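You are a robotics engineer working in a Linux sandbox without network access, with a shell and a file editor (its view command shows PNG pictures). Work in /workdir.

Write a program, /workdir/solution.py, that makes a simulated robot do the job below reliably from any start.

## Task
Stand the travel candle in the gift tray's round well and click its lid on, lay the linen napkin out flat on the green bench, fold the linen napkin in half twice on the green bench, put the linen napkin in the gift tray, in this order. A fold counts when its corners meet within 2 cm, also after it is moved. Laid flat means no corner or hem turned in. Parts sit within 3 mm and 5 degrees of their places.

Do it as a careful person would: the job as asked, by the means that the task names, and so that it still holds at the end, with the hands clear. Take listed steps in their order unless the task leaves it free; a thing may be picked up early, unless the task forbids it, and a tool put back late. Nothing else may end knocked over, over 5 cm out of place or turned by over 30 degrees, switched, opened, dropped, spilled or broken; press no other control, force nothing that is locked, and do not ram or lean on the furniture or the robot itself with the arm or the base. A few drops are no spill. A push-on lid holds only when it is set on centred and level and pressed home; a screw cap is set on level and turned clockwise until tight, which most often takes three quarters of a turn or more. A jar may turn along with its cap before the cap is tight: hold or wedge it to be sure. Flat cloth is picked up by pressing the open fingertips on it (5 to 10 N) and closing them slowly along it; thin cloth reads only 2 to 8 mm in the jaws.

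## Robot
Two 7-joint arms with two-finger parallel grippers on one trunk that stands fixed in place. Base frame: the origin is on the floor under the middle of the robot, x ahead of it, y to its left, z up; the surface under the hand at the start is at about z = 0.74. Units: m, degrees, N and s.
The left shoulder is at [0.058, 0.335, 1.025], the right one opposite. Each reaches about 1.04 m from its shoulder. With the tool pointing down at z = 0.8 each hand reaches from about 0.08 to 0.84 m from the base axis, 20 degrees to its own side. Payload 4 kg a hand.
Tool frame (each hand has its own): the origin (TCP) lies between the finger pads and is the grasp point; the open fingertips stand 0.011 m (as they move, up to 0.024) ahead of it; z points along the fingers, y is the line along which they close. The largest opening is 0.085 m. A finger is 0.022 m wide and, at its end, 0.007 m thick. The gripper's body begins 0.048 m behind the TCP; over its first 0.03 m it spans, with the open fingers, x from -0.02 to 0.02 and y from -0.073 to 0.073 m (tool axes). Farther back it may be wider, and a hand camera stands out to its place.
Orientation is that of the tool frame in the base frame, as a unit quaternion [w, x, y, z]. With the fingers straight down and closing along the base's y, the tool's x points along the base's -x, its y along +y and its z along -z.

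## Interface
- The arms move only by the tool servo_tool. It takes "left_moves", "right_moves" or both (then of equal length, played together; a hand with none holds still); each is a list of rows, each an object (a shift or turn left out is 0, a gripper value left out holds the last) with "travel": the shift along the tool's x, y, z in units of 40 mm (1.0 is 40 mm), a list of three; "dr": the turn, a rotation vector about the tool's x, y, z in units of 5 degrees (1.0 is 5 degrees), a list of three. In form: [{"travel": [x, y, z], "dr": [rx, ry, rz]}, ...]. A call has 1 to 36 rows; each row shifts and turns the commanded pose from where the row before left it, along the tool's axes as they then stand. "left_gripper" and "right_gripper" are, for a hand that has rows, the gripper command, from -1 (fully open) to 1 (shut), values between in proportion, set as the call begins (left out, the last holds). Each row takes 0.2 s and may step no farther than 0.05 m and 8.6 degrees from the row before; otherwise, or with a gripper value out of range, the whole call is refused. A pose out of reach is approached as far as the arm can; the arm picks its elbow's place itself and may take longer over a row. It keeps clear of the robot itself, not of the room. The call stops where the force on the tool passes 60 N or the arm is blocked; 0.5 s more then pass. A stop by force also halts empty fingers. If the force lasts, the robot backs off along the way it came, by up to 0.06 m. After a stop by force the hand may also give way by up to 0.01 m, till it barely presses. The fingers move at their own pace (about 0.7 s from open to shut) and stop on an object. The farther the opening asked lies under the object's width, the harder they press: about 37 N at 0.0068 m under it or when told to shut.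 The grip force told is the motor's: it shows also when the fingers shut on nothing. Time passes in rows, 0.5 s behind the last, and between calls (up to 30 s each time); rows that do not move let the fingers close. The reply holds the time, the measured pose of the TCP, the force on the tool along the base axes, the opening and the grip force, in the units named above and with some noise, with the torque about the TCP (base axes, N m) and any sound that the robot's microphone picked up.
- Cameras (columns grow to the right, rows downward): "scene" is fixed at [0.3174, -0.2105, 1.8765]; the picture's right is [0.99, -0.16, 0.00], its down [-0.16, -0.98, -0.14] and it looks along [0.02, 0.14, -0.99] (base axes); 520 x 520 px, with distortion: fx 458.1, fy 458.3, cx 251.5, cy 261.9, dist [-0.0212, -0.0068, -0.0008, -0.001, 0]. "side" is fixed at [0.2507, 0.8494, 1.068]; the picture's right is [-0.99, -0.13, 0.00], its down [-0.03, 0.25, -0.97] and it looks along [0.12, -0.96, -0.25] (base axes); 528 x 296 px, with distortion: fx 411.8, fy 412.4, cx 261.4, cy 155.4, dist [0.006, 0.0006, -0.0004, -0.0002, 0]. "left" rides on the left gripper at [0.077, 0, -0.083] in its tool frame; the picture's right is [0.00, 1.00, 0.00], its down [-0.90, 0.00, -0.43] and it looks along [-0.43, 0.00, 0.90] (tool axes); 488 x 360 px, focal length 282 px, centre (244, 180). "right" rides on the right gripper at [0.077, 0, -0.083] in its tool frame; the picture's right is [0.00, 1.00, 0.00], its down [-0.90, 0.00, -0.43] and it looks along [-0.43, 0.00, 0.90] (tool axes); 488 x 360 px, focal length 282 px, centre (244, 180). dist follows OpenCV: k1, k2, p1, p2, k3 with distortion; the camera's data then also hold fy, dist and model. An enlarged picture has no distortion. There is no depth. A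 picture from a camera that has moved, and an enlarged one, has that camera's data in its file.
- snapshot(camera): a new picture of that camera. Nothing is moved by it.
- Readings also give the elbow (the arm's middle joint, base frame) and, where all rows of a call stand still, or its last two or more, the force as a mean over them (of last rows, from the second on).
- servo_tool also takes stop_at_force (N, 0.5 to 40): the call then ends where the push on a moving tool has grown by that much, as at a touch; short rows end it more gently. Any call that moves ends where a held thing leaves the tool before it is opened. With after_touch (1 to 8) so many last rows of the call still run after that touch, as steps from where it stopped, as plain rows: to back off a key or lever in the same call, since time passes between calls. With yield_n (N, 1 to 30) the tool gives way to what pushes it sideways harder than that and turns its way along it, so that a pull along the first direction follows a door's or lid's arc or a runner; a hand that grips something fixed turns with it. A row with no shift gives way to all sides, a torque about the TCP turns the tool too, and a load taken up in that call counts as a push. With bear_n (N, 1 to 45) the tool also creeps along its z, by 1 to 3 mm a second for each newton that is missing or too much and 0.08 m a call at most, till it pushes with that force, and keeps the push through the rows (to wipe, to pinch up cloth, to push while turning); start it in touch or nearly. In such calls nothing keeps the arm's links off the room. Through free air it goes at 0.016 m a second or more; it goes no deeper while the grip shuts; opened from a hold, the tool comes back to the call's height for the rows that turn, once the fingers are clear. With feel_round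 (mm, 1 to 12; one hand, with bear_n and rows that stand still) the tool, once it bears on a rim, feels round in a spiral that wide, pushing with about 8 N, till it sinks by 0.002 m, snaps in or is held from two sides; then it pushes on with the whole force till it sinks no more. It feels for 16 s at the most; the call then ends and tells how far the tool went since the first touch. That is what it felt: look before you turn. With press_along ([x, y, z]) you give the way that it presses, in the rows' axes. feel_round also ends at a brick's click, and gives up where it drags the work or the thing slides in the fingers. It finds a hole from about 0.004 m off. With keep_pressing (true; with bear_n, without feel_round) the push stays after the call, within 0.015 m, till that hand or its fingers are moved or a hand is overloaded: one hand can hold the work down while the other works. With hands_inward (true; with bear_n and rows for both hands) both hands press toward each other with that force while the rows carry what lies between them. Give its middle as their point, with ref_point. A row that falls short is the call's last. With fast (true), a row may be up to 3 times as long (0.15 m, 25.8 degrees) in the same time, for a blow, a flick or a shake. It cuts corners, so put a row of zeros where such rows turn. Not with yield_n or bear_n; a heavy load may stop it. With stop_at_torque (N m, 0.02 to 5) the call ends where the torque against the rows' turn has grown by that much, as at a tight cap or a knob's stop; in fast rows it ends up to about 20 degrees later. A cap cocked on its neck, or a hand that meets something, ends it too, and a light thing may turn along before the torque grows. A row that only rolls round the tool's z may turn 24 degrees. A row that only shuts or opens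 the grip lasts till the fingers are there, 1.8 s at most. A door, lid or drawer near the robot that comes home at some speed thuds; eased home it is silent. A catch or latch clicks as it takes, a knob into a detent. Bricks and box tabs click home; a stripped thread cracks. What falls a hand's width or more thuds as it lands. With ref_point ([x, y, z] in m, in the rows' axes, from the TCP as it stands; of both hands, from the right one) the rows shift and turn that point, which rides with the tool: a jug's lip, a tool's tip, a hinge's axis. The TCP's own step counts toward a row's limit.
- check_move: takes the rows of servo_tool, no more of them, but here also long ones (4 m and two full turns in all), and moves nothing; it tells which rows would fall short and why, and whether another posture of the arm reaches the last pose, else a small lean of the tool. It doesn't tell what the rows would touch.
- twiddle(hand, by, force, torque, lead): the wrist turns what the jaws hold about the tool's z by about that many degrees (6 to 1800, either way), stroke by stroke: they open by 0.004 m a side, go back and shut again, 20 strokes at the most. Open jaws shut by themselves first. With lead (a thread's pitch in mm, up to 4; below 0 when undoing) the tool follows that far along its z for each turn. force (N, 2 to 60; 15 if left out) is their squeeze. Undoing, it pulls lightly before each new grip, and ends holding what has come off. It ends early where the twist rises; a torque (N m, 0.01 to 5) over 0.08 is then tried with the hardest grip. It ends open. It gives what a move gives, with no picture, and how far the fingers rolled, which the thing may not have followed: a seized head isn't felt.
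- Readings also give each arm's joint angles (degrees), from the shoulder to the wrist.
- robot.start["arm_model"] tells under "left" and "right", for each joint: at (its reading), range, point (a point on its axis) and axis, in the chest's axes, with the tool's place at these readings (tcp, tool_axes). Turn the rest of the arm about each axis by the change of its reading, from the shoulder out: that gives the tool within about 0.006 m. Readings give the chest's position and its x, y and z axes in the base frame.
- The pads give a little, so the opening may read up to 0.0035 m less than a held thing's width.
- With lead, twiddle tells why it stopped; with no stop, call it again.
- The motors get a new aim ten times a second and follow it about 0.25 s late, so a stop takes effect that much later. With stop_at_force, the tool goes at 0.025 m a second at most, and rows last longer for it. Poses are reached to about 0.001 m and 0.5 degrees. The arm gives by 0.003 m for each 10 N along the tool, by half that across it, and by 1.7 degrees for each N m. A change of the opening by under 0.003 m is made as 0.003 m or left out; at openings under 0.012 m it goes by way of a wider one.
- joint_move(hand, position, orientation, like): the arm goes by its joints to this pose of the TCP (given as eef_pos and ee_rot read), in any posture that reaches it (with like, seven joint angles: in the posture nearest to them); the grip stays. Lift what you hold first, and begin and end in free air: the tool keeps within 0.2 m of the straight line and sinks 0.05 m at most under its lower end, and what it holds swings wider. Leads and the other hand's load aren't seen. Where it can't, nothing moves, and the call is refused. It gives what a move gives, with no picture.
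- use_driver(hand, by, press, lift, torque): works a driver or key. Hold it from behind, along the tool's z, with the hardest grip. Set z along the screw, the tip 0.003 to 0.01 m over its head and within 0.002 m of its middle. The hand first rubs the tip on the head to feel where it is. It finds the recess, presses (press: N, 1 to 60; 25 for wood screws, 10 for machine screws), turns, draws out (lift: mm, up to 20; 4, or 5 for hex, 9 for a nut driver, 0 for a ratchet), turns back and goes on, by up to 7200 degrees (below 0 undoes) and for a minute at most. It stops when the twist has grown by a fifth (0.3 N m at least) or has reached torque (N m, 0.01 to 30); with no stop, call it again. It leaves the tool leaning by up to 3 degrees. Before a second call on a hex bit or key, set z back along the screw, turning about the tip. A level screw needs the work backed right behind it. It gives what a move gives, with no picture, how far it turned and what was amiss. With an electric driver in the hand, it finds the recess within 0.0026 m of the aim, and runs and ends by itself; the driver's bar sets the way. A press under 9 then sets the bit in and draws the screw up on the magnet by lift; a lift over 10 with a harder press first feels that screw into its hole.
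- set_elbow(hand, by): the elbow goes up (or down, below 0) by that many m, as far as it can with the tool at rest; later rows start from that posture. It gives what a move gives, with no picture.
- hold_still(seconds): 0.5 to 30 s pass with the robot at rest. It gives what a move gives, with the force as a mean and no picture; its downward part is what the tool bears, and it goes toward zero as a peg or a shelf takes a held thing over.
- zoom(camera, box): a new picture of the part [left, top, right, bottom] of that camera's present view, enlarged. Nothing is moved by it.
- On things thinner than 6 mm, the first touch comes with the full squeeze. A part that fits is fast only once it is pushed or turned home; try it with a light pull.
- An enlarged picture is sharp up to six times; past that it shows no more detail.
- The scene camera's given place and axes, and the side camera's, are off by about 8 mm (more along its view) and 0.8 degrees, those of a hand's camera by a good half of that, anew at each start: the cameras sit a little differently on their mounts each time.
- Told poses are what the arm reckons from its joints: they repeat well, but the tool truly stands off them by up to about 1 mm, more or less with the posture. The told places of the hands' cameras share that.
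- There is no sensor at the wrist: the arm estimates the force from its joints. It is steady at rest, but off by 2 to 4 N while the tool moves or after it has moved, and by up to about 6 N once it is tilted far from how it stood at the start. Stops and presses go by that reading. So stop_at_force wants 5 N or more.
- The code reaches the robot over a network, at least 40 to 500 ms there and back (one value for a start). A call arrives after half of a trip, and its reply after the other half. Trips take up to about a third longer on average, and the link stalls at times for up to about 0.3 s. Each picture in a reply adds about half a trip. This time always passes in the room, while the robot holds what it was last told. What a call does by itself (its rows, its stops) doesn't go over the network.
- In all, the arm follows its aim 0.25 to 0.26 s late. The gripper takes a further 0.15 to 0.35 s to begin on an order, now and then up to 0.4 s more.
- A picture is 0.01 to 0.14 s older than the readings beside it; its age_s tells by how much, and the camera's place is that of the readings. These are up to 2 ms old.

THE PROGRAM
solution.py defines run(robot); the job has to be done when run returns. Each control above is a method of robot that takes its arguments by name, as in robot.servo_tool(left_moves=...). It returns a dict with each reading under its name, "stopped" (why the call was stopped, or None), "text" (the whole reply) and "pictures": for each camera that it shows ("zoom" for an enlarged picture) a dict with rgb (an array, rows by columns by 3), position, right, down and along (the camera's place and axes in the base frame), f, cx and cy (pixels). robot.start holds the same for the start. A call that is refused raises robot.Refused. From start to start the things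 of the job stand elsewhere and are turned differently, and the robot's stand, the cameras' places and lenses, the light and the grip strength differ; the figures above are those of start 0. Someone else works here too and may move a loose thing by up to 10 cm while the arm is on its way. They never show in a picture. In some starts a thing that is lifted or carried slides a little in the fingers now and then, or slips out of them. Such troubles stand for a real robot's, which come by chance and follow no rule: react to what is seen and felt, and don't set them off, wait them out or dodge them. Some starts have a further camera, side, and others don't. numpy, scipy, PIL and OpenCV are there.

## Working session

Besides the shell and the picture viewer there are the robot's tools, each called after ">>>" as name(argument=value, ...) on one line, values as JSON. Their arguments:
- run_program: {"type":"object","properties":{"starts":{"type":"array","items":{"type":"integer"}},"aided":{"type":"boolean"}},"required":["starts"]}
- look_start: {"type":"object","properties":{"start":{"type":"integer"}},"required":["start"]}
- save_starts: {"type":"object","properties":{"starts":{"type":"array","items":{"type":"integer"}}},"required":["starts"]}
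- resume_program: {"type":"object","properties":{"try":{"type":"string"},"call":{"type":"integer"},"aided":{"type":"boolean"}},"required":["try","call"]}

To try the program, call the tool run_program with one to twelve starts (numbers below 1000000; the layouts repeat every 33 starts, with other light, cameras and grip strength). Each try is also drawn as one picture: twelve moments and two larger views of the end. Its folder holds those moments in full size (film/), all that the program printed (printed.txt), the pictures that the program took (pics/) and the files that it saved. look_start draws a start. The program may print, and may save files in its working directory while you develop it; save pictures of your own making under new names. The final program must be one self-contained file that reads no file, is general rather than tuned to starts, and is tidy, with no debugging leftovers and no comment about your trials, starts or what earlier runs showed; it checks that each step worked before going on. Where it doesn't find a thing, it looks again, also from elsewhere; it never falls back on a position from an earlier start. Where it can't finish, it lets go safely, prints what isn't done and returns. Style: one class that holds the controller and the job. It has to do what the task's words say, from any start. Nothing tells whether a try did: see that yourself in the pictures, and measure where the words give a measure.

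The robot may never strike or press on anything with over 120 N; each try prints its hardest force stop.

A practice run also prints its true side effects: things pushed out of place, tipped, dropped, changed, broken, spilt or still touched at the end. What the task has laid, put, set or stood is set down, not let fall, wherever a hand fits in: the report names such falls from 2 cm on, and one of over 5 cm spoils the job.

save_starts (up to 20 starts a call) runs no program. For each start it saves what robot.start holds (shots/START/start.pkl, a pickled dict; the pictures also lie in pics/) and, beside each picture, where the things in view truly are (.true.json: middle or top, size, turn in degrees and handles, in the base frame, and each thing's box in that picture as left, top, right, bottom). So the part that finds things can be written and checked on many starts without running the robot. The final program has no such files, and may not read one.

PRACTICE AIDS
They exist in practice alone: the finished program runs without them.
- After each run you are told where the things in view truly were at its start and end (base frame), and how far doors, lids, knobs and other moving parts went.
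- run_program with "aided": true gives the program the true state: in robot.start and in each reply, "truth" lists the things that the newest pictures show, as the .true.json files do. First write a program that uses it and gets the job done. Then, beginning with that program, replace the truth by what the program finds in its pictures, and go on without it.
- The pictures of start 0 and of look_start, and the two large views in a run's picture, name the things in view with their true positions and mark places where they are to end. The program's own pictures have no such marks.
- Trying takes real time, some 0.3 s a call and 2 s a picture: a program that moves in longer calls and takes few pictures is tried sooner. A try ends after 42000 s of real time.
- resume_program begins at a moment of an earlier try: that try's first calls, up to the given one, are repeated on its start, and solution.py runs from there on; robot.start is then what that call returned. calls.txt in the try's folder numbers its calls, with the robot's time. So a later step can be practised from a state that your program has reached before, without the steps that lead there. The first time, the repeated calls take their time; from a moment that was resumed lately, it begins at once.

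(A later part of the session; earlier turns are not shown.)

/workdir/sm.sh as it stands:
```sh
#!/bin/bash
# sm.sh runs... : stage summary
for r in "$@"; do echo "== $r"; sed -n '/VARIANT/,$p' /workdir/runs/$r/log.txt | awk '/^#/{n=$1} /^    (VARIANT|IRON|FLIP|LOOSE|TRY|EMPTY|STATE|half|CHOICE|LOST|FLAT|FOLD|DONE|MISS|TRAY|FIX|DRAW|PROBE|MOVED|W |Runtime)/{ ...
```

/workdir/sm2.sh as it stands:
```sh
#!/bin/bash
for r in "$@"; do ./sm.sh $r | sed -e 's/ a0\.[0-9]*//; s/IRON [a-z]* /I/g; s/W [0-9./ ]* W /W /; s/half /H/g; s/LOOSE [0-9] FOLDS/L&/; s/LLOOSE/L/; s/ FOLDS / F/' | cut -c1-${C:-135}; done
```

```bash
cd /workdir && python an21.py 021; for r in $(ls runs | grep ^021); do ./sm2.sh $r; done | grep -v '^$' | sed 's/ W [0-9./ ]*H/ H/' | head -230
```

```text
021_start68 #531 S 174 180 h20   3, -5, 6 |  -8,  6, 3 |  -3,  3, 3 |   7, -4, 1 | 18 [-1  4  0  2]
021_start70 #241 S 172 196 h31 -13, 10, 1 | -12, 17, 1 |   9,-19, 3 |  17, -8, 2 | 42 [ 0 -4  0  3]
021_start73 #511 S 164 173 h8  -14,-10, 8 | -13, -7, 1 | -11, -4, 1 |  36, 21, 5 | 59 [-4  0 -3  1]
021_start73 #537 T 169 169 h11  -9, -8,14 | -11, -5, 6 |  -8, -3, 6 |  29, 17, 7 | 46 [-4  0 -3  1]
021_start78 #355 S 172 174 h9    2,  3, 3 |  -5,  0, 1 |  -3,  2, 1 |   6, -5, 1 | 12 [ 5 -7  0 -1]
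021_start78 #383 T 170 172 h27   5,  4, 9 |  -3, -1, 7 |  -3,  1, 6 |   1, -4, 6 | 9 [ 5 -7  0 -1]
021_start89 #235 S 171 171 h8   -4, -2, 3 |  -9,  3, 1 |  -2,  2, 1 |  15, -2, 1 | 25 [-2 -1 -2  1]
021_start89 #261 T 169 170 h9   -1, -1,10 |  -5,  1, 8 |   0,  1, 7 |   5, -1, 6 | 10 [-2 -1 -2  1]
021_start89 #409 S 175 175 h20   0, -4, 7 |  -6,-10, 1 |  -4, 13, 1 |  10,  2, 1 | 22 [-2 -3 -1  0]
021_start89 #523 S 174 177 h11   4, -6, 9 |  -6,  2, 8 |  -6,  2, 3 |   7,  2, 1 | 15 [ 2 -3  2  5]
021_start90 #210 S 171 171 h8    6, -3, 3 |  -2,  1, 1 |  -5,  3, 1 |   1,  0, 1 | 12 [-5 -2 -1 -2]
021_start90 #238 T 169 171 h10  10, -3, 8 |  -4,  1, 6 |  -5,  2, 6 |  -1, -2, 6 | 16 [-5 -2 -1 -2]
== 021_start32
VARIANT .258
 #100 [159,224] h62 .23 top65 [101,79] C (0,F,74) H.0703 
 #120 [224,307] h77 .46 top51 [65,133] C (-1,F,23) H.1042 
 #143 [269,313] h31 .68 top23 C (1,F,11) H.1545 
 #166 [336,337] h21 .96 top16 DRAW 0 
 #178 [338,340] h11 1.0 top7 I1 
 #189 [338,340] h9 1.0 top7 FLAT W 2.2/43 2.2/43 
 #205 [171,341] h8 .51 top7 [3,5] FOLD2 20 W 2.5/38 4.7/10 
 #226 [181,212] h44 .28 top24 [32,123,127,9] FIX unfold H0 
 #245 [187,428] h121 .45 top24 [99] C (0,T,113) H.1089 
 #267 [259,275] h45 .52 top45 C (-1,T,90) H.1134 
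 #291 [284,291] h36 .65 top45 C (1,F,171) H.1545 
 #314 [333,336] h15 .97 top16 DRAW 0 
 #326 [337,338] h9 1.0 top14 FLAT W 2.2/43 2.2/43 
 #342 [174,336] h9 .5 top15 [17,1] FOLD2 20 W 2.2/43 4.7/12 
 #364 [225,234] h86 .35 top43 [23,11] FIX unfold H0 
 #385 [147,304] h37 .33 top54 [28,21] C (0,T,150) H.1121 
 #407 [204,296] h103 .36 top37 [14,133,123] C (0,F,40) H.1177 
 #427 [281,327] h39 .74 top34 C (-1,T,86) H.1389 
 #452 [263,349] h64 .65 top45 C (1,T,82) H.1297 
 #474 [289,341] h13 .84 top14 DRAW 0 
 #486 [288,340] h11 .84 top14 DRAW 3 
 #495 [288,339] h11 .84 top14 DRAW 1 
 #504 [290,338] h18 .82 top14 DRAW 2 
 #516 [289,341] h9 .85 top12 C (1,F,1) H.1579 
 #540 [285,338] h36 .8 top24 DRAW 0 
 #551 [286,338] h11 .85 top16 DRAW 2 
 #563 [287,338] h8 .84 top12 DRAW 3 
 #572 [284,339] h12 .84 top12 DRAW 1 
 #581 [285,340] h8 .84 top12 C (-1,T,87) H.1577 
 #604 [334,339] h18 .96 top17 DRAW 2 
 #616 [338,339] h13 .99 top13 I1 
 #627 [336,339] h8 .99 top11 FLAT W 2.2/33 2.2/43 
 #645 [171,340] h14 .5 top14 [6,4] FOLD2 20 W 6.5/7 2.2/28 
 #666 [195,210] h46 .3 top24 [13,111,69,98,57,44] FIX unfold H0 
 #685 [191,409] h123 .41 top38 [111] 
== 021_start67
VARIANT .458
 #162 [169,217] h61 .24 top60 [114,108,20] C (0,F,15) H.1413 
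 #186 [230,295] h133 .4 top45 [79] C (0,F,37) H.1047 
 #206 [240,270] h81 .42 top40 [85,146] C (0,F,161) H.1308 
 #226 [280,290] h46 .62 top37 C (-1,T,103) H.1221 
 #248 [280,288] h59 .56 top36 C (1,F,167) H.1523 
 #271 [333,336] h26 .94 top18 DRAW 0 
 #283 [339,339] h18 .98 top8 I1 
 #294 [338,340] h19 .98 top6 C (1,F,180) H.1614 
 #317 [327,341] h14 .97 top14 DRAW 0 
 #329 [337,340] h15 1.0 top10 I1 
 #340 [337,340] h14 1.0 top10 C (1,F,177) H.1574 
 #363 [330,338] h30 .91 top22 DRAW 0 
 #375 [338,339] h8 .98 top9 FLAT W 2.0/45 2.0/44 
 #391 [172,339] h8 .52 top7 [7,7] FOLD2 20 EMPTY 
 #400 [171,339] h8 .52 top7 [7,7] FOLD2 12 EMPTY 
 #409 [172,339] h8 .52 top7 [7,7] C (1,F,91) H.1607 
 #431 [169,341] h9 .52 top18 [62,63] C (-1,T,90) H.1584 
 #453 [336,340] h23 .97 top17 DRAW 2 
 #465 [339,342] h8 .98 top10 FLAT W 2.0/45 2.0/45 
 #481 [171,342] h7 .51 top9 [4,8] FOLD2 20 EMPTY 
 #490 [171,342] h8 .51 top9 [4,8] FOLD2 12 EMPTY 
 #499 [171,342] h6 .51 top9 [4,8] C (1,F,90) H.1604 
 #521 [166,342] h16 .5 top15 [13,6] C (-1,T,91) H.1509 
 #545 [207,343] h64 .52 top30 [41] C (1,T,77) H.1385 
 #567 [186,342] h45 .48 top22 [72,112] C (1,F,88) H.1304 
 #590 [171,352] h34 .45 top21 [37,54] C (0,T,98) H.1459 
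 #610 [295,335] h24 .83 top30 
== 021_start68
VARIANT .208
 #100 [156,250] h57 .26 top63 [120,43] C (0,F,7) H.1413 
 #122 [232,327] h60 .6 top40 C (-1,T,101) H.151 
 #146 [337,339] h18 .97 top17 DRAW 2 
 #158 [337,338] h17 1.0 top9 I2 
 #174 [338,339] h16 1.0 top9 C (1,T,90) H.1582 
 #199 [338,341] h9 .99 top7 DRAW 0 
 #211 [339,341] h10 1.0 top5 FLAT W 2.0/28 2.0/28 
 #227 [174,342] h8 .52 top9 [4,7] FOLD2 20 W 3.2/9 2.0/15 
 #248 [210,234] h66 .33 top31 [136,142,4,9,138,144] FIX unfold H0 
 #267 [150,308] h55 .34 top51 [44,13] C (0,F,-3) H.1303 
 #287 [131,305] h61 .28 top59 [49,52] C (0,F,93) H.1054 
 #309 [271,335] h112 .58 top44 C (-1,T,105) H.1541 
 #332 [337,338] h50 .89 top26 C (1,T,95) H.1568 
 #357 [336,341] h21 .97 top18 DRAW 0 
 #369 [339,341] h11 1.0 top8 I2 
 #384 [339,341] h10 1.0 top8 FLAT W 2.0/28 2.0/22 
 #402 [172,343] h10 .52 top9 [5,6] FOLD2 20 W 2.0/28 2.0/16 
 #426 [208,246] h85 .34 top37 [15,119] FIX unfold H0 
 #445 [280,336] h166 .57 top34 C (-1,T,118) H.1558 
 #467 [335,341] h25 .98 top19 DRAW 2 
 #479 [339,341] h11 .99 top15 I2 
 #494 [338,341] h9 .99 top10 FLAT W 2.0/28 2.0/21 
 #512 [173,341] h10 .51 top11 [3,4] FOLD2 20 W 2.4/28 3.2/10 
 #531 [174,180] h20 .26 top23 [12,18,6,6,10,16] FIX unfold H0 
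 #552 [152,310] h43 .37 top38 [97,150,26] C (0,F,12) H.144 
 #574 [262,276] h73 .47 top45 [39] C (-1,T,68) H.0832 
 #599 [274,333] h64 .67 top39 C (1,F,-3) H.1438 
 #621 [330,340] h20 .95 top15 DRAW 0 
 #633 [335,336] h11 .97 top12 
== 021_start70
VARIANT .206
 #117 [162,237] h49 .27 top65 [121,125,18] C (0,F,20) H.1379 
 #137 [253,307] h46 .61 top33 C (-1,T,100) H.1395 
 #159 [278,340] h31 .79 top23 DRAW 2 
 #171 [330,337] h40 .91 top25 C (1,T,91) H.1595 
 #194 [335,341] h11 1.0 top8 DRAW 0 
 #206 [340,341] h8 1.0 top5 FLAT W 1.9/43 1.9/44 
 #222 [173,339] h7 .53 top8 [3,4] FOLD2 20 W 5.9/8 5.3/8 
 #241 [172,196] h31 .26 top28 [14,36,42,35,38,7] FIX unfold H0 
 #262 [150,248] h76 .25 top56 [67,68,17] C (0,T,58) H.1187 
 #282 [170,218] h66 .22 top53 [51,76,125,30] C (0,F,62) H.158 
 #304 [148,340] h71 .31 top38 [124,100] C (0,T,86) H.1555 
 #324 [145,331] h73 .26 top40 [57,38] C (0,F,105) H.1975 
 #349 [176,424] h118 .37 top31 [9] C (0,F,121) H.1226 
 #369 [271,327] h40 .72 top34 C (-1,T,94) H.1543 
 #391 [293,336] h33 .8 top29 C (1,T,93) H.1494 
 #414 [298,337] h21 .82 top23 DRAW 0 
 #426 [334,340] h37 .94 top18 DRAW 1 
 #435 [331,340] h40 .95 top18 I3 
 #455 [335,340] h53 .95 top14 C (-1,T,85) H.1594 
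 #478 [336,339] h44 .96 top19 DRAW 2 
 #490 [338,338] h42 .98 top14 DRAW 0 
 #502 [339,340] h42 .98 top12 I2 
 #518 [334,340] h46 .97 top13 C (1,F,-7) H.1614 
 #541 [336,337] h25 .92 top16 C (-1,T,88) H.1499 
 #564 [337,339] h38 .91 top27 C (1,T,92) H.1576 
 #589 [338,343] h16 .99 top7 DRAW 0 
 #601 [341,342] h12 1.0 top7 I2 
 #617 [342,342] h12 1.0 top8 FLAT W 1.9/44 1.9/44 
 #633 [172,343] h7 .52 top8 [10,4] FOLD2 20 W 1.9/44 1.9/44 
 #652 [218,232] h68 .32 top43 [50,148,113,60] FIX unfold H0 
 #671 [175,394] h89 .41 top33 [141] 
== 021_start73
VARIANT .408
 #125 [156,244] h56 .25 top64 [100,139,40] C (0,F,19) H.1024 
 #147 [261,323] h44 .62 top33 C (-1,T,104) H.0981 
 #171 [233,321] h15 .64 top22 C (1,F,-6) H.145 
 #195 [334,334] h15 .95 top13 DRAW 0 
 #207 [337,338] h14 .99 top8 I1 
 #218 [337,338] h14 .99 top8 C (1,F,-178) H.1554 
 #241 [330,340] h15 .97 top12 DRAW 0 
 #253 [336,339] h16 .99 top12 I1 
 #264 [335,338] h15 .99 top12 C (1,F,-4) H.1568 
 #288 [329,335] h15 .95 top15 DRAW 0 
 #300 [335,338] h15 .98 top12 I3 
 #320 [335,340] h15 .99 top8 C (1,F,-179) H.1546 
 #343 [325,334] h26 .89 top25 C (1,F,-179) H.1441 
 #366 [324,334] h34 .89 top32 C (1,F,1) H.1206 
 #391 [313,339] h44 .82 top26 C (1,F,0) H.1446 
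 #414 [334,337] h22 .96 top12 DRAW 0 
 #426 [336,338] h17 .98 top8 I1 
 #437 [336,338] h17 .98 top8 C (1,F,5) H.1529 
 #461 [322,337] h17 .94 top17 DRAW 0 
 #473 [338,339] h9 1.0 top8 FLAT W 2.0/27 2.0/26 
 #491 [172,338] h6 .52 top7 [7,6] FOLD2 20 W 3.5/12 2.9/11 
 #511 [164,173] h8 .25 top24 [4,10,53,8,57,59] W scoop True 
 #537 TRAY [169,169] h11 .25 top28 [4,9,42,9,46,46] True .0 1281.6 
== 021_start78
VARIANT .21
 #97 [172,212] h86 .21 top64 [126,119,27] C (0,F,80) H.1224 
 #119 [262,275] h68 .43 top41 [35] C (0,T,97) H.1083 
 #138 [282,317] h69 .63 top32 C (-1,T,89) H.1422 
 #162 [303,337] h38 .81 top28 C (1,T,92) H.148 
 #185 [335,339] h11 .99 top11 DRAW 0 
 #197 [337,340] h9 1.0 top8 FLAT W 2.0/33 2.0/33 
 #215 [172,339] h7 .52 top10 [4,2] FOLD2 20 W 1.6/9 2.4/7 
 #239 [218,230] h64 .33 top24 [142,130,136,110,117,8] FIX unfold H0 
 #258 [230,375] h148 .51 top30 [125,60] C (-1,T,50) H.0844 
 #283 [256,324] h57 .65 top35 C (1,F,2) H.1565 
 #308 [337,340] h14 .99 top11 DRAW 0 
 #320 [339,339] h7 .99 top7 FLAT W 2.0/33 2.0/33 
 #336 [174,339] h10 .5 top10 [4,9] FOLD2 20 W 6.0/10 3.6/32 
 #355 [172,174] h9 .26 top13 [11,12,9,3,5,8] W scoop True 
 #383 TRAY [170,172] h27 .26 top19 [6,5,9,1,9,9] False .0 931.7 FIX unfold H0 
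 #403 [221,357] h120 .52 top32 [110,121,109] C (-1,T,127) H.0894 
 #428 [246,317] h45 .61 top19 C (1,F,-179) H.1487 
 #451 [333,338] h35 .93 top17 C (1,F,-3) H.1519 
 #473 [330,336] h25 .94 top14 DRAW 0 
 #485 [337,337] h19 .97 top13 I1 
 #496 [336,338] h19 .97 top11 C (1,F,-179) H.1656 
 #519 [338,340] h15 .98 top10 DRAW 0 
 #531 [337,340] h9 1.0 top8 FLAT W 2.0/32 2.0/33 
 #547 [174,340] h23 .49 top30 [3,10] C (-1,F,89) H.1614 
 #569 [218,335] h65 .48 top37 [17] C (1,T,69) H.0879 
 #591 [236,319] h60 .54 top41 C (1,F,-174) H.1054 
 #616 [334,335] h93 .87 top32 C (1,F,169) H.162 
 #641 [338,339] h34 .94 top19 
== 021_start83
VARIANT .406
 #111 [213,248] h94 .3 top72 [131,93] C (0,F,69) H.0855 
 #131 [295,304] h82 .58 top48 C (-1,T,117) H.1445 
 #153 [311,337] h15 .89 top22 DRAW 2 
 #165 [337,338] h10 .97 top15 FLAT W 1.9/40 1.9/40 
 #181 [171,341] h9 .51 top10 [7,5] FOLD2 20 W 6.5/9 1.9/39 
 #202 [226,227] h69 .34 top33 [28,16] FIX unfold H0 
 #221 [145,415] h52 .4 top31 [100] C (0,T,161) W 1.9/40 .0/32 EMPTY 
 #236 [151,435] h58 .42 top31 [110] C (0,F,174) H.1317 
 #261 [201,442] h119 .47 top29 [146] C (-1,F,111) H.1244 
 #284 [333,338] h49 .91 top22 C (1,F,-174) H.1322 
 #309 [329,332] h23 .93 top21 DRAW 0 
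 #321 [337,338] h22 .98 top13 I3 
 #341 [338,338] h22 .98 top20 C (1,F,-178) H.1557 
 #364 [330,340] h24 .96 top20 DRAW 0 
 #376 [339,340] h21 1.0 top14 I2 
 #392 [338,340] h19 1.0 top19 C (1,F,-0) H.1571 
 #414 [330,341] h18 .96 top19 DRAW 0 
 #426 [337,340] h17 1.0 top11 I2 
 #441 [337,339] h19 .98 top21 C (1,F,178) H.1582 
 #464 [330,341] h22 .95 top21 DRAW 0 
 #476 [339,340] h20 .98 top11 I3 
 #496 [338,340] h18 .98 top20 C (1,F,0) H.1584 
 #518 [331,340] h17 .96 top20 DRAW 0 
 #530 [337,339] h16 .98 top20 I2 
 #545 [337,340] h16 1.0 top20 C (1,F,179) H.1576 
 #568 [331,340] h20 .98 top20 DRAW 0 
 #580 [339,340] h20 .99 top11 I2 
 #596 [337,339] h20 .99 top21 C (1,F,0) H.1573 
 #618 [327,341] h17 .95 top21 DRAW 0 
 #630 [336,340] h18 .99 top12 I2 
 #645 [335,340] h15 .99 top20 C (1,F,178) H.1574 
 #668 [331,338] h28 .93 top22 
== 021_start84
VARIANT .408
 #95 [164,241] h73 .24 top61 [103,123,25] C (0,F,19) W 1.2/11 7.9/20 LOST H0 
 #120 [163,273] h62 .27 top53 [86,149,102,85,72] C (0,F,159) H.107 
 #142 [194,266] h41 .4 top65 [118,136,100] C (0,T,99) H.1433 
 #162 [295,330] h51 .73 top34 C (-1,T,99) H.1565 
 #186 [334,337] h26 .93 top24 C (1,T,90) H.159 
 #209 [334,340] h40 .97 top31 DRAW 0 
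 #221 [340,340] h10 1.0 top8 FLAT W 1.9/27 1.9/28 
 #239 [175,342] h8 .5 top11 [4,3] FOLD2 20 W 2.9/27 1.9/28 
 #259 [200,219] h53 .31 top31 [107,104,1,4,106,103] FIX unfold H0 
```

```bash
cd /workdir && ls && wc -l src/*.py && cat src/e_job.py
```

```text
an1.py
an10.py
an11.py
an12.py
an13.py
an14.py
an15.py
an16.py
an17.py
an18.py
an19.py
an2.py
an20.py
an21.py
an22.py
an3.py
an4.py
an5.py
an6.py
an7.py
an8.py
an9.py
build.sh
cal005.pkl
ch.py
ch2.py
cl.sh
cv.py
ds
ds.py
f3.py
fake.py
final.sh
h.py
h2.py
h9.py
heaps.py
lg.sh
lib.py
mont.py
mv.py
old
pics
pk.py
pl.py
pn.py
rl.py
runs
shots
sm.sh
sm2.sh
sn.py
solution.py
src
st.py
start0
state.py
t1.py
t2.py
t3.py
t4.py
t5.py
tr.py
trials.pkl
v
zz.py
   169 src/a_head.py
   230 src/b_see.py
   159 src/c_cloth.py
   305 src/d_job.py
    70 src/dev.py
   460 src/e_job.py
   127 src/x_cloth1.py
    16 src/x_cloth10.py
    98 src/x_cloth11.py
   143 src/x_cloth2.py
   113 src/x_cloth3.py
    90 src/x_cloth4.py
    95 src/x_cloth5.py
    25 src/x_cloth6.py
    22 src/x_cloth7.py
    20 src/x_cloth8.py
   145 src/x_cloth9.py
    32 src/x_e1.py
    28 src/x_exp.py
    95 src/x_log.py
     4 src/x_run.py
     3 src/x_state.py
  2449 total

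    # ------------------------------------------------------------------- handling the cloth

    def tips(self, hand):
        """The middle of the fingertips, with its height counted from the bench."""
        p = self.at(hand)
        return p[:3] + axes(p)[:, 2] * tip_ahead(self.width(hand)) - [0, 0, BENCH]

    def has_cloth(self, hand):
        return 0.0005 < self.width(hand) < 0.02

    def park(self, hand):
        self.go({hand: pose((0.36, SIDE[hand] * 0.42), 1.0, SIDE[hand] * 200)})

    def off_tray(self, points):
        """How far points of the bench lie from the tray."""
        local = (points[..., :2] - self.tray) @ np.array([self.tray_axis, turned(self.tray_axis, 90)]).T
        return (np.abs(local) - TRAY_SIZE / 2).max(-1)

    def compartment(self):
        return self.tray + COMPARTMENT_OFFSET * self.tray_axis

    def workplace(self):
        """The middle of the place for the spread napkin: beside the tray, where both hands reach."""
        return np.array([max(self.front + 0.205, 0.525), max(self.tray[1] + TRAY_SIZE[1] / 2 + 0.225, 0.0)])

    def see_napkin(self):
        """The napkin on the bench, seen from two sides."""
        def find(views, middle, span, cell):
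            points = grid_around(middle, span, cell, BENCH + 0.002)
            return find_napkin(views, points, self.off_tray(points) > 0.012)

        for _ in range(5):
            middle = self.napkin
            both = {h: reaching(h, middle + [0, SIDE[h] * 0.13], 1.06, SIDE[h] * 265) for h in HANDS}
            if length(middle - SHOULDER['right'][:2]) < 0.78 and middle[1] < 0.22 and self.try_go(both, WIDEST):
                views = [self.look(hand) for hand in HANDS]
            else:
                views = []
                self.park('right')
                for aside in (0.1, -0.1):
                    self.go({'left': reaching('left', middle + [-0.03, aside], 1.07, 180, lean=(10, 0))}, WIDEST)
                    views.append(self.look('left'))
            found = find(views, middle, 0.4, 0.0015) or self.survey(lambda view: find([view], view['at'], 0.6, CELL))
            if found is None:
                break
            self.napkin = frame(found['outline']).mean(0)
            if length(self.napkin - middle) < (0.15 if found['whole'] else 0.03):
                return found
        raise RuntimeError('the napkin is not found')

    def pinch(self, grips, opening=PINCH, force=8):
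        """Pinches up the cloth from each hand's pose, and tells whether every hand has it; else lets it go."""
        if self.try_go({hand: shifted(p, z=0.04) for hand, p in grips.items()}, opening):
            self.move({hand: shifted(p, z=0.006) for hand, p in grips.items()}, 0.02)
            self.move(grips, 0.006)
            self.hold(grips, 6, bear_n=force)
            self.hold(grips, 2, bear_n=force, width=0.005)
            self.squeeze(grips)
            if all(self.has_cloth(hand) for hand in grips):
                return True
        self.release(grips, opening)
        return False

    def squeeze(self, hands):
        """Shuts the fingers on the cloth; those that stop with a light grip take it anew."""
        self.hold(hands, width=0)
        weak = [hand for hand in hands if self.now[hand + '_grasp_force'] < 7]
        if weak:
            self.hold(weak, width=max(map(self.width, weak)) + 0.003)
            self.hold(weak, width=0)

    def release(self, hands, opening=PINCH):
        self.hold(hands, width=opening)
        self.move({hand: lifted(hand, self.at(hand)) for hand in hands})

    def stroke(self, shifts, **options):
        """Shifts the hands over the bench while their fingertips press on it."""
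        self.move({hand: shifted(self.at(hand), xy) for hand, xy in shifts.items()}, 0.006, rows=4, bear_n=6, **options)

    def stance(self, hands):
        """How the cloth is held: x, y and height of the middle between the hands, the heading of the line from
        the right hand to the left (a single hand's yaw), and half their distance."""
        first, last = self.tips(hands[0]), self.tips(hands[-1])
        angle = 90 + wrap(heading(first - last) - 90) if len(hands) > 1 else self.at(hands[0])[3]
        return np.array([*(first + last) / 2, angle, length((first - last)[:2]) / 2])

    def sweep(self, hands, stances, step=0.03, **options):
        """Takes the hands that hold the cloth through the stances, and tells whether they all still have it."""
        stances = [self.stance(hands), *map(np.array, stances)]
        steps = np.vstack([np.linspace(a, b, 7)[1:] for a, b in zip(stances, stances[1:])])
        start, paths = {hand: SIDE[hand] * self.at(hand)[3] for hand in hands}, {hand: [] for hand in hands}
        for x, y, z, angle, half in steps:
            yaws = {hand: SIDE[hand] * np.clip(yaw + SIDE[hand] * (angle - stances[0][3]), min(yaw, 50), max(yaw, 290))
                    for hand, yaw in start.items()}
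            lean, way = [np.interp(x, [0.12, 0.31], [-35, 0]), 0], toward(angle)
            poses = kept_apart(lambda splay: {
                h: touching(h, [x, y] + SIDE[h] * half * way, yaws[h], z, lean - SIDE[h] * splay * way) for h in hands},
                np.interp(half, [0.08, 0.11], [10, 0]) * (len(hands) - 1))
            for hand in hands:
                paths[hand].append(poses[hand])
        self.move(paths, step, **options)
        return all(self.has_cloth(hand) for hand in hands)

    # ------------------------------------------------------------------ spreading the napkin

    def pinches(self, hand, outline, point, angle, opening):
        """The ways to pinch near a point of the outline, as (cost, pose); angle is the yaw that suits best."""
        ways = []
        for turn in np.arange(0, 180, 22.5):
            spot, off = pinch_spot(outline, point, toward(angle + turn + 90), opening)
            for yaw in angle + turn + np.arange(-540, 361, 180):
                p = pinching(hand, spot, yaw, opening)
                later = SIDE[hand] * (yaw + 90 - angle)
                if 30 < SIDE[hand] * yaw < 295 and length(p[4:]) < 45 and self.off_tray(spot) > opening / 2 + 0.02:
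                    ways.append((off + 0.025 * abs(math.sin(math.radians(turn))) + length(p[4:]) / 2500
                                 + max(abs(later - 170) - 120, 0) / 2000, p))
        return ways

    def choose_grips(self, napkin, opening, shunned, sideways):
        """Where to pinch next: away from the shunned points and, if sideways, rather at a side of the last lay.

        Gives the hands' poses; the way along x that lays the napkin down without turning it over, or 0 for a
        heap; and whether both hands take the edge that trailed last.
        """
        outline = napkin['outline']
        trailing = (outline[:, 0] * self.laid).max() - outline[:, 0] * self.laid
        opened, spread = area(outline) > OPENED, area(outline) > 0.05
        weights = (0, 5) if opened else (-4, 5) if sideways else (2, 5)
        pairs = [(score - 0.5 * sum(length(v['at'] - m) < 0.06 for v in (a, b) for m in shunned), a, b)
                 for score, a, b in ranked_pairs(napkin, trailing, weights)]
        pairs = sorted(pairs, key=lambda pair: -pair[0])[:10]
        best, choice = pairs[0][0] - 2.2 if pairs else 0, None
        for score, a, b in pairs:
            for ends, way in (((a, b), -1), ((b, a), 1)):
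                angle = 90 + wrap(heading(ends[0]['at'] - ends[1]['at']) - 90)
                merit = score - (abs(angle - 90) / 170) ** 2 + way * (0.4 if opened else 0.2 * spread)
                if abs(angle - 90) > 105 or merit - 0.7 < best:
                    continue
                ways = [[(cost, p, arm_balls(h, p)) for cost, p in self.pinches(h, outline, v['at'], angle, opening)]
                        for h, v in zip(HANDS, ends)]
                for (cost, p, balls), (other_cost, q, others) in itertools.product(*ways):
                    worth = merit - 10 * (cost + other_cost)
                    if worth > best and length((p - q)[:2]) > 0.145 and gap(balls, others) > 0.012:
                        best, choice = worth, ({'left': p, 'right': q}, way * spread,
                                               trailing[[a['index'], b['index']]].min() > 0.12)
        if choice:
            return choice
        single = [(cost - 0.05 * v['square'] + 0.05 * sum(length(v['at'] - m) < 0.06 for m in shunned), hand, p)
                  for v in vertices(outline) for hand in HANDS
                  for cost, p in self.pinches(hand, outline, v['at'], 90, opening)]
        if not single:
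            raise RuntimeError('the napkin lies out of reach')
        _, hand, p = min(single, key=lambda way: way[0])
        return {hand: p}, 0, False

    def over_edge(self, hanging, end):
        """The way (x, height) that lowers cloth of this length beyond the bench's front edge and draws it onto
        the bench from there, so that no hem can turn under."""
        edge = self.front - BENCH_RIM
        back = min(0.06, edge - 0.15)
        return [(edge - back, hanging + 0.03), (edge - back / 2, 0.65 * hanging), (edge + 0.37 * hanging, 0.47 * hanging),
                (min(edge + hanging + 0.04, end - 0.025), 0.03)]

    def trail_out(self, hands, way):
        """Lifts the pinched napkin, stretches it between the hands and lays it down by drawing it along x.

        Gives half the distance between the hands, or None where a hand loses the cloth.
        """
        (x, y), now = self.workplace(), self.stance(hands)
        angle, half = 90 if len(hands) > 1 else now[3], max(now[4] - 0.006, 0)
        near, rise = max(x - 0.26, 0.28), 0.16 if self.off_tray(now) > 0 else 0.38
        if not self.sweep(hands, [(*now[:2], rise, now[3], half), (x + 0.04 if way < 0 else near, y, 0.38, angle, half)], 0.04):
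            return None
        if len(hands) > 1:
            now = self.stance(hands)
            if not self.sweep(hands, [(*now[:4], 0.24)], 0.002 if now[4] > 0.12 else 0.003, stop_at_force=5):
                return None
            half = self.stance(hands)[4] - 0.003
        y += max(half - 0.165, 0)
        neat = way and half < 0.175
        way, height = way if neat else 1, 0.325 if neat and half > WHOLE_HEM else 0.41
        end = x + (0.14 * way + 0.02 if neat else 0.2 if len(hands) > 1 else 0.25)
        start = end + 0.39 if way < 0 else near
        path = [(start, height), (start + 0.12 * way, min(height - 0.04, 0.33)), (end - 0.02 * way, 0.033), (end + 0.01 * way, 0.025)]
        if neat and way > 0:
            path = self.over_edge(max(height - 0.03, 0.33), end) + path[-1:]
        path = [(at, y, z, angle, half) for at, z in path]
        if not (self.sweep(hands, path[:1], 0.035) and self.sweep(hands, path[1:])):
            return None
        self.sweep(hands, [(end, y, 0.002 if neat else 0.012, angle, half)], 0.006)
        if neat:
            self.hold(hands, 4, bear_n=6)
            self.stroke(dict.fromkeys(hands, (0.012 * way, 0)), width=PINCH)
            self.stroke({hand: (0.018 * way, SIDE[hand] * 0.004) for hand in hands})
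        self.held = [self.tips(hand)[:2] - [0.02 * way, 0] for hand in hands]
        self.release(hands)
        self.napkin, self.laid = np.array([x + 0.02 + 0.02 * way, y]), way
        return half

    def lay_anew(self, hands, way):
        """Lays the pinched napkin out, with one hand if the other loses it; gives half the hands' distance."""
        hands = list(hands)
        while hands:
            half = self.trail_out(hands, way if len(hands) > 1 else 0)
            if half is not None:
                return half
            for hand in [h for h in hands if not self.has_cloth(h)]:
                hands.remove(hand)
                self.release([hand])
                self.park(hand)
        self.laid = 0
        return 0

    def draw(self, outline, side):
        """Draws the napkin a little toward one side of its frame, which rolls out what is tucked under behind."""
        box = frame(outline)
        middle, ends = box.mean(0), np.roll(box, -side, 0)[:2]
        way = unit(ends.mean(0) - middle)
        places = ({'left': ends[0], 'right': ends[1]}, {'right': ends.mean(0)},
                  {'left': ends[1], 'right': ends[0]}, {'left': ends.mean(0)})[side]
        room = (outline[:, 0].min() - self.front, self.off_tray(outline).min(), 0.082, 0.1)[side] - 0.022
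        shift, poses = np.clip(room, 0.012, 0.078) * way, {}
        for hand, place in places.items():
            spot = pinch_spot(outline, place + 0.033 * unit(middle - place), toward(0), 0.008)[0]
            poses[hand] = shifted(touching(hand, spot + shift * (side == 2), SIDE[hand] * 265, 0.004), -shift * (side == 2))
        self.go({hand: shifted(p, z=0.03) for hand, p in poses.items()}, 0.04 * (side % 2))
        self.move(poses, 0.009)
        self.hold(poses, 6, bear_n=6)
        self.stroke({hand: shift + [0, SIDE[hand] * 0.004] for hand in poses})
        self.move({hand: lifted(hand, self.at(hand)) for hand in poses})
        self.napkin = middle + shift

    def iron(self, outline):
        """Strokes outward just over the places where the square is not full, which turns back what stands up."""
        middle = frame(outline).mean(0)
        for rim, edge in sorted(flaws(outline), key=lambda flaw: flaw[0][1]):
            hand = HANDS[int(rim[1] < min(middle[1], 0.15))]
            other, out = HANDS[hand == 'left'], unit(rim - edge)
            start, end = 2 * edge - rim - 0.018 * out, rim - 0.011 * out
            if self.off_tray(end) < 0.02:
                continue
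            if SIDE[other] * (self.at(other)[1] - middle[1]) < 0.28:
                self.move({other: [lifted(other, self.at(other)),
                                   reaching(other, (0.45, middle[1] + SIDE[other] * 0.3), 1.0, self.at(other)[3])]})
            path = [touching(hand, xy, SIDE[hand] * 265, z) for xy, z in ((start, 0.035), (start, 0.005), (end, 0.005))]
            self.move({hand: [pose(self.at(hand), max(self.at(hand)[2], path[0][2]), path[0][3], self.at(hand)[4:]), path[0]]}, width=0)
            self.move({hand: path[1:]}, 0.009)
            self.hold([hand], 4, bear_n=5)
            self.move({hand: shifted(self.at(hand), z=0.04)})

    def touch_up(self, outline, touches):
        """Draws or irons a napkin that lies nearly flat, if that isn't among the touches yet; tells whether it did."""
        lacks = np.roll(cKDTree(outline).query(square_rim(outline))[0].mean(1), 2) + [0, 0, 0, 0.001]
        lacks[[side for side in touches if side != 'iron']] = 0
        if not touches or lacks.max() > 0.007:
            touches.append(int(lacks.argmax()) if touches else 2 if self.laid < 0 else 0)
            self.draw(outline, touches[-1])
        elif 'iron' not in touches and 0 < len(flaws(outline)) < 6:
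            touches.append('iron')
            self.iron(outline)
        else:
            return False
        return True

    def spread_napkin(self, napkin):
        """Works the napkin open till it lies as a full square, and gives its outline then."""
        missed, touches, before, sideways = [], [], 0, False
        while self.now['time_s'] < PATIENCE:
            outline = napkin['outline']
            if is_folded(outline, 0) and hollow(outline) < (0.008, 0.0105, HOLLOW[0])[min(len(touches), 2)]:
                return outline
            short, long = sides(frame(outline))
            nearly = short > 0.275 and long > 0.325 and area(outline) > 0.93 * short * long
            if not (nearly and self.touch_up(outline, touches)):
                opening, touches = PINCH + 0.008 * min(len(missed), 2), []
                stalled = self.held if not nearly and abs(area(outline) - before) < 0.004 else []
                grips, way, trailed = self.choose_grips(napkin, opening, missed + 2 * stalled, sideways)
                for hand in set(HANDS) - set(grips):
                    self.park(hand)
                if self.pinch(grips, opening):
                    half = self.lay_anew(grips, way)
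                    missed, before, sideways = [], area(outline), way and trailed and half < WHOLE_HEM
                else:
                    missed += [p[:2] for p in grips.values()]
            napkin = self.see_napkin()
        raise RuntimeError('the napkin does not come to lie flat')

    # --------------------------------------------------------------- folding and packing it

    def yaw_for(self, hand, angle):
        """The yaw, angle or its opposite, that has the camera outward or ahead."""
        return min(angle + np.arange(-540, 541, 180), key=lambda yaw: abs(SIDE[hand] * yaw - 210))

    def fold(self, grips, hems, force):
        """Pinches up the middle line, lifts it till both halves hang free, and lays them down to end at x = hems."""
        self.laid = 0
        if not self.pinch(grips, PINCH, force):
            return
        now, y, hanging = self.stance(HANDS), max(self.workplace()[1], 0.02), (NAPKIN_SIDE - PINCH) / 2
        half, end = now[4] - 0.002, hems + hanging
        lift = [(*now[:2], 0.1, now[3], half), (now[0] - 0.04, now[1], hanging + 0.034, now[3], half)]
        path = [(x, y, z, 90, half) for x, z in self.over_edge(hanging + 0.009, end) + [(end, 0.004)]]
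        if self.sweep(HANDS, lift, 0.025) and self.sweep(HANDS, path[:1], 0.025) and self.sweep(HANDS, path[1:], 0.018):
            self.sweep(HANDS, [(end + 0.032, *path[-1][1:])], 0.007, width=0.035)
            self.move({hand: lifted(hand, self.at(hand)) for hand in HANDS})
            self.napkin = np.array([hems + NAPKIN_SIDE / 4, y])
        else:
            self.lay_anew(HANDS, 0)

    def fold_once(self, outline):
        """Takes the middles of the left and the right hem."""
        box = frame(outline)
        ends = [box[[0, 3]].mean(0), box[[1, 2]].mean(0)]
        across = heading(ends[0] - ends[1])
        self.fold({hand: pinching(hand, end - SIDE[hand] * 0.012 * toward(across), self.yaw_for(hand, across), PINCH)
                   for hand, end in zip(HANDS, ends)}, max(self.front + 0.045, 0.39), 8)

    def fold_again(self, outline, force):
        """Takes the middles of the crease and of the hems; there the hand stands upright, to get both layers alike."""
        box = frame(outline)
        crease, hem = (outline[np.linalg.norm(outline - box[k].mean(0), axis=1).argmin()] for k in ([2, 3], [0, 1]))
        out = turned(unit(box[0] + box[3] - box[1] - box[2]), -90)
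        crease, hem = (box.mean(0) + (end - box.mean(0)) @ out * out for end in (crease, hem))
        crease = hem + out * min(length(crease - hem), NAPKIN_SIDE / 2 + 0.002)
        self.fold(kept_apart(lambda splay: {
            'left': pinching('left', crease - 0.013 * out, heading(out) + 180, PINCH, -splay * out),
            'right': pinching('right', hem + 0.0135 * out, heading(out) - 180, PINCH, 3 * out)}, 18),
            self.front + 0.05, force)

    def scoop(self, edge, out, yaw):
        """One finger holds the folded napkin down while the other pushes its crease up against it."""
        opening = BITE + 0.009
        p = pinching('right', edge + (opening / 2 - BITE) * out, yaw, opening, -3.5 * out)
        self.go({'right': shifted(p, z=0.04)}, opening)
        self.move({'right': shifted(p, z=0.012)}, 0.02)
        self.move({'right': shifted(p, z=0.002)}, 0.005)
        self.hold(['right'], 7, bear_n=8)
        start = self.at('right')
        for width in [*np.arange(opening - 0.008, 0.014, -0.007), 0.005]:
            xy = start[:2] - (opening - max(width, 0.008)) / 2 * out
            self.move({'right': shifted(self.at('right'), xy - self.at('right')[:2])}, rows=2, bear_n=8, width=width)
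        self.squeeze(['right'])
        return self.width('right') > 0.0022

    def unscoop(self, out):
        """Sets the scooped crease down and lets it go, with the inner finger staying where it is."""
        self.hold(['right'], 5, bear_n=5)
        for width in np.linspace(self.width('right'), 0.024, 3)[1:]:
            shift = (width - self.width('right')) / 2 * out
            self.move({'right': shifted(self.at('right'), shift)}, rows=2, bear_n=5, width=width)
        self.move({'right': lifted('right', self.at('right'))})

    def unfold(self, outline, corner, floor=BENCH):
        """Pinches the folded napkin at the corner where the hems meet and lays it out anew; tells whether it did."""
        box = frame(outline)
        out = unit(box[corner] - box.mean(0))
        spot = pinch_spot(outline, box[corner] - 0.04 * out, out, PINCH)[0]
        grip = pinching('right', spot, self.yaw_for('right', heading(out) + 90), PINCH)
        self.park('left')
        if not self.pinch({'right': shifted(grip, z=floor - BENCH + 0.002)}):
            return False
        self.lay_anew(['right'], 0)
        return True

    def look_into_tray(self):
        self.go({'right': reaching('right', self.compartment() - [0.03, 0], 1.0, -180, lean=(10, 0))}, WIDEST)
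        return self.look('right')

    def see_in_tray(self, empty):
        """The outline of the napkin in the tray, given a view of the empty tray; or None."""
        points = grid_around(self.compartment(), 0.16, 0.001, TRAY_FLOOR + 0.005)
        return find_newcomer(empty, self.look_into_tray(), points)

    def within_tray(self, outline):
        """The outline as far as it lies between the compartment's walls."""
        ways = np.array([self.tray_axis, turned(self.tray_axis, 90)])
        local = (outline - self.compartment()) @ ways.T
        return self.compartment() + np.clip(local, -COMPARTMENT_SIDE / 2, COMPARTMENT_SIDE / 2) @ ways

    def is_packed(self, outline):
        return is_folded(outline, 2) and np.abs(outline - self.within_tray(outline)).max() < 0.005

    def draw_into_tray(self, outline):
        """Draws the folded napkin by its crease over the rim into the tray; tells whether the hand got hold of it."""
        middle, way = self.compartment(), turned(self.tray_axis, 90)
        way, box = -np.sign(way[1]) * way, frame(outline)
        out = turned(unit(box[3] - box[2]), -90)
        edge = outline[np.linalg.norm(outline - box[2:].mean(0), axis=1).argmin()]
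        turn, yaw, ahead = wrap(heading(way) - heading(out)), heading(out) - 90, NAPKIN_SIDE / 4 - BITE + 0.004
        if not self.scoop(edge, out, yaw):
            self.unscoop(out)
            return False
        centre, gate, path = box.mean(0), middle - 0.19 * way, []
        bend = centre + out * cross(gate - centre, way) / cross(out, way)
        for t in np.linspace(0.1, 1, 10):
            on_curve, swung = (1 - t) ** 2 * centre + 2 * t * (1 - t) * bend + t ** 2 * gate, turn * min(1.3 * t, 1)
            path.append((*(on_curve + (ahead + 0.01) * turned(out, swung)), min(0.02 + 0.1 * t, 0.055), yaw + swung, 0))
        inward = [(*(middle + s * way), z, yaw + turn, 0)
                  for s, z in ((-0.06, 0.055), (0, 0.028), (ahead - 0.01, 0.014), (ahead, 0.013))]
        if self.sweep(['right'], path, 0.015) and self.sweep(['right'], inward, 0.015):
            self.unscoop(way)
        else:
            self.release(['right'])
        self.napkin = (centre + self.tips('right')[:2]) / 2
        return True

    def put_in_tray(self, outline):
        """Puts the folded napkin in the tray and tells whether it lies neatly there; if not, takes it out again."""
        self.park('left')
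        self.locate_tray()
        empty = self.look_into_tray()
        outline = self.see_in_tray(empty) if self.draw_into_tray(outline) else None
        if outline is not None and self.is_packed(outline):
            return True
        while outline is not None and self.now['time_s'] < PATIENCE:
            outline = None if self.unfold(self.within_tray(outline), 0, TRAY_FLOOR) else self.see_in_tray(empty)
        return False

    def pack_napkin(self):
        """Spreads the napkin, folds it twice and puts it in the tray; whatever comes out untidy is done anew."""
        self.napkin = self.workplace() + [0.1, 0.3]
        napkin = self.see_napkin()
        while self.now['time_s'] < PATIENCE:
            self.fold_once(self.spread_napkin(napkin))
            napkin = self.see_napkin()
            for force in (20, 12):
                if is_folded(napkin['outline'], 1):
                    self.fold_again(napkin['outline'], force)
                    napkin = self.see_napkin()
            if is_folded(napkin['outline'], 2):
                if self.put_in_tray(napkin['outline']):
                    return
                napkin = self.see_napkin()
            if not self.laid and sides(frame(napkin['outline']))[1] < 0.26:
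                self.unfold(napkin['outline'], 1)
                napkin = self.see_napkin()
        raise RuntimeError('the napkin does not come to lie neatly folded in the tray')

    # ------------------------------------------------------------------------- the whole job

    def stand_back(self):
        """Sets down whatever a hand still holds, and lifts the open hands clear."""
        for hand in HANDS:
            if self.width(hand) > 0.0005 and self.now[hand + '_grasp_force'] > 5:
                here = self.at(hand)
                self.move({hand: shifted(here, z=BENCH + 0.025 - here[2])}, 0.005, stop_at_force=6)
            self.let_go(hand)

    def run(self):
        steps = [('stand the candle in the well', self.stand_candle), ('click its lid on', self.close_candle),
                 ('lay the napkin flat, fold it twice and put it in the tray', self.pack_napkin)]
        for k, (_, step) in enumerate(steps):
            try:
                step()
            except (RuntimeError, self.robot.Refused) as trouble:
                print(f'Stopped: {trouble}. Not done: {"; ".join(name for name, _ in steps[k:])}.')
                self.stand_back()
                return
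        print('The candle stands closed in the well, and the napkin lies folded in the tray.')
```

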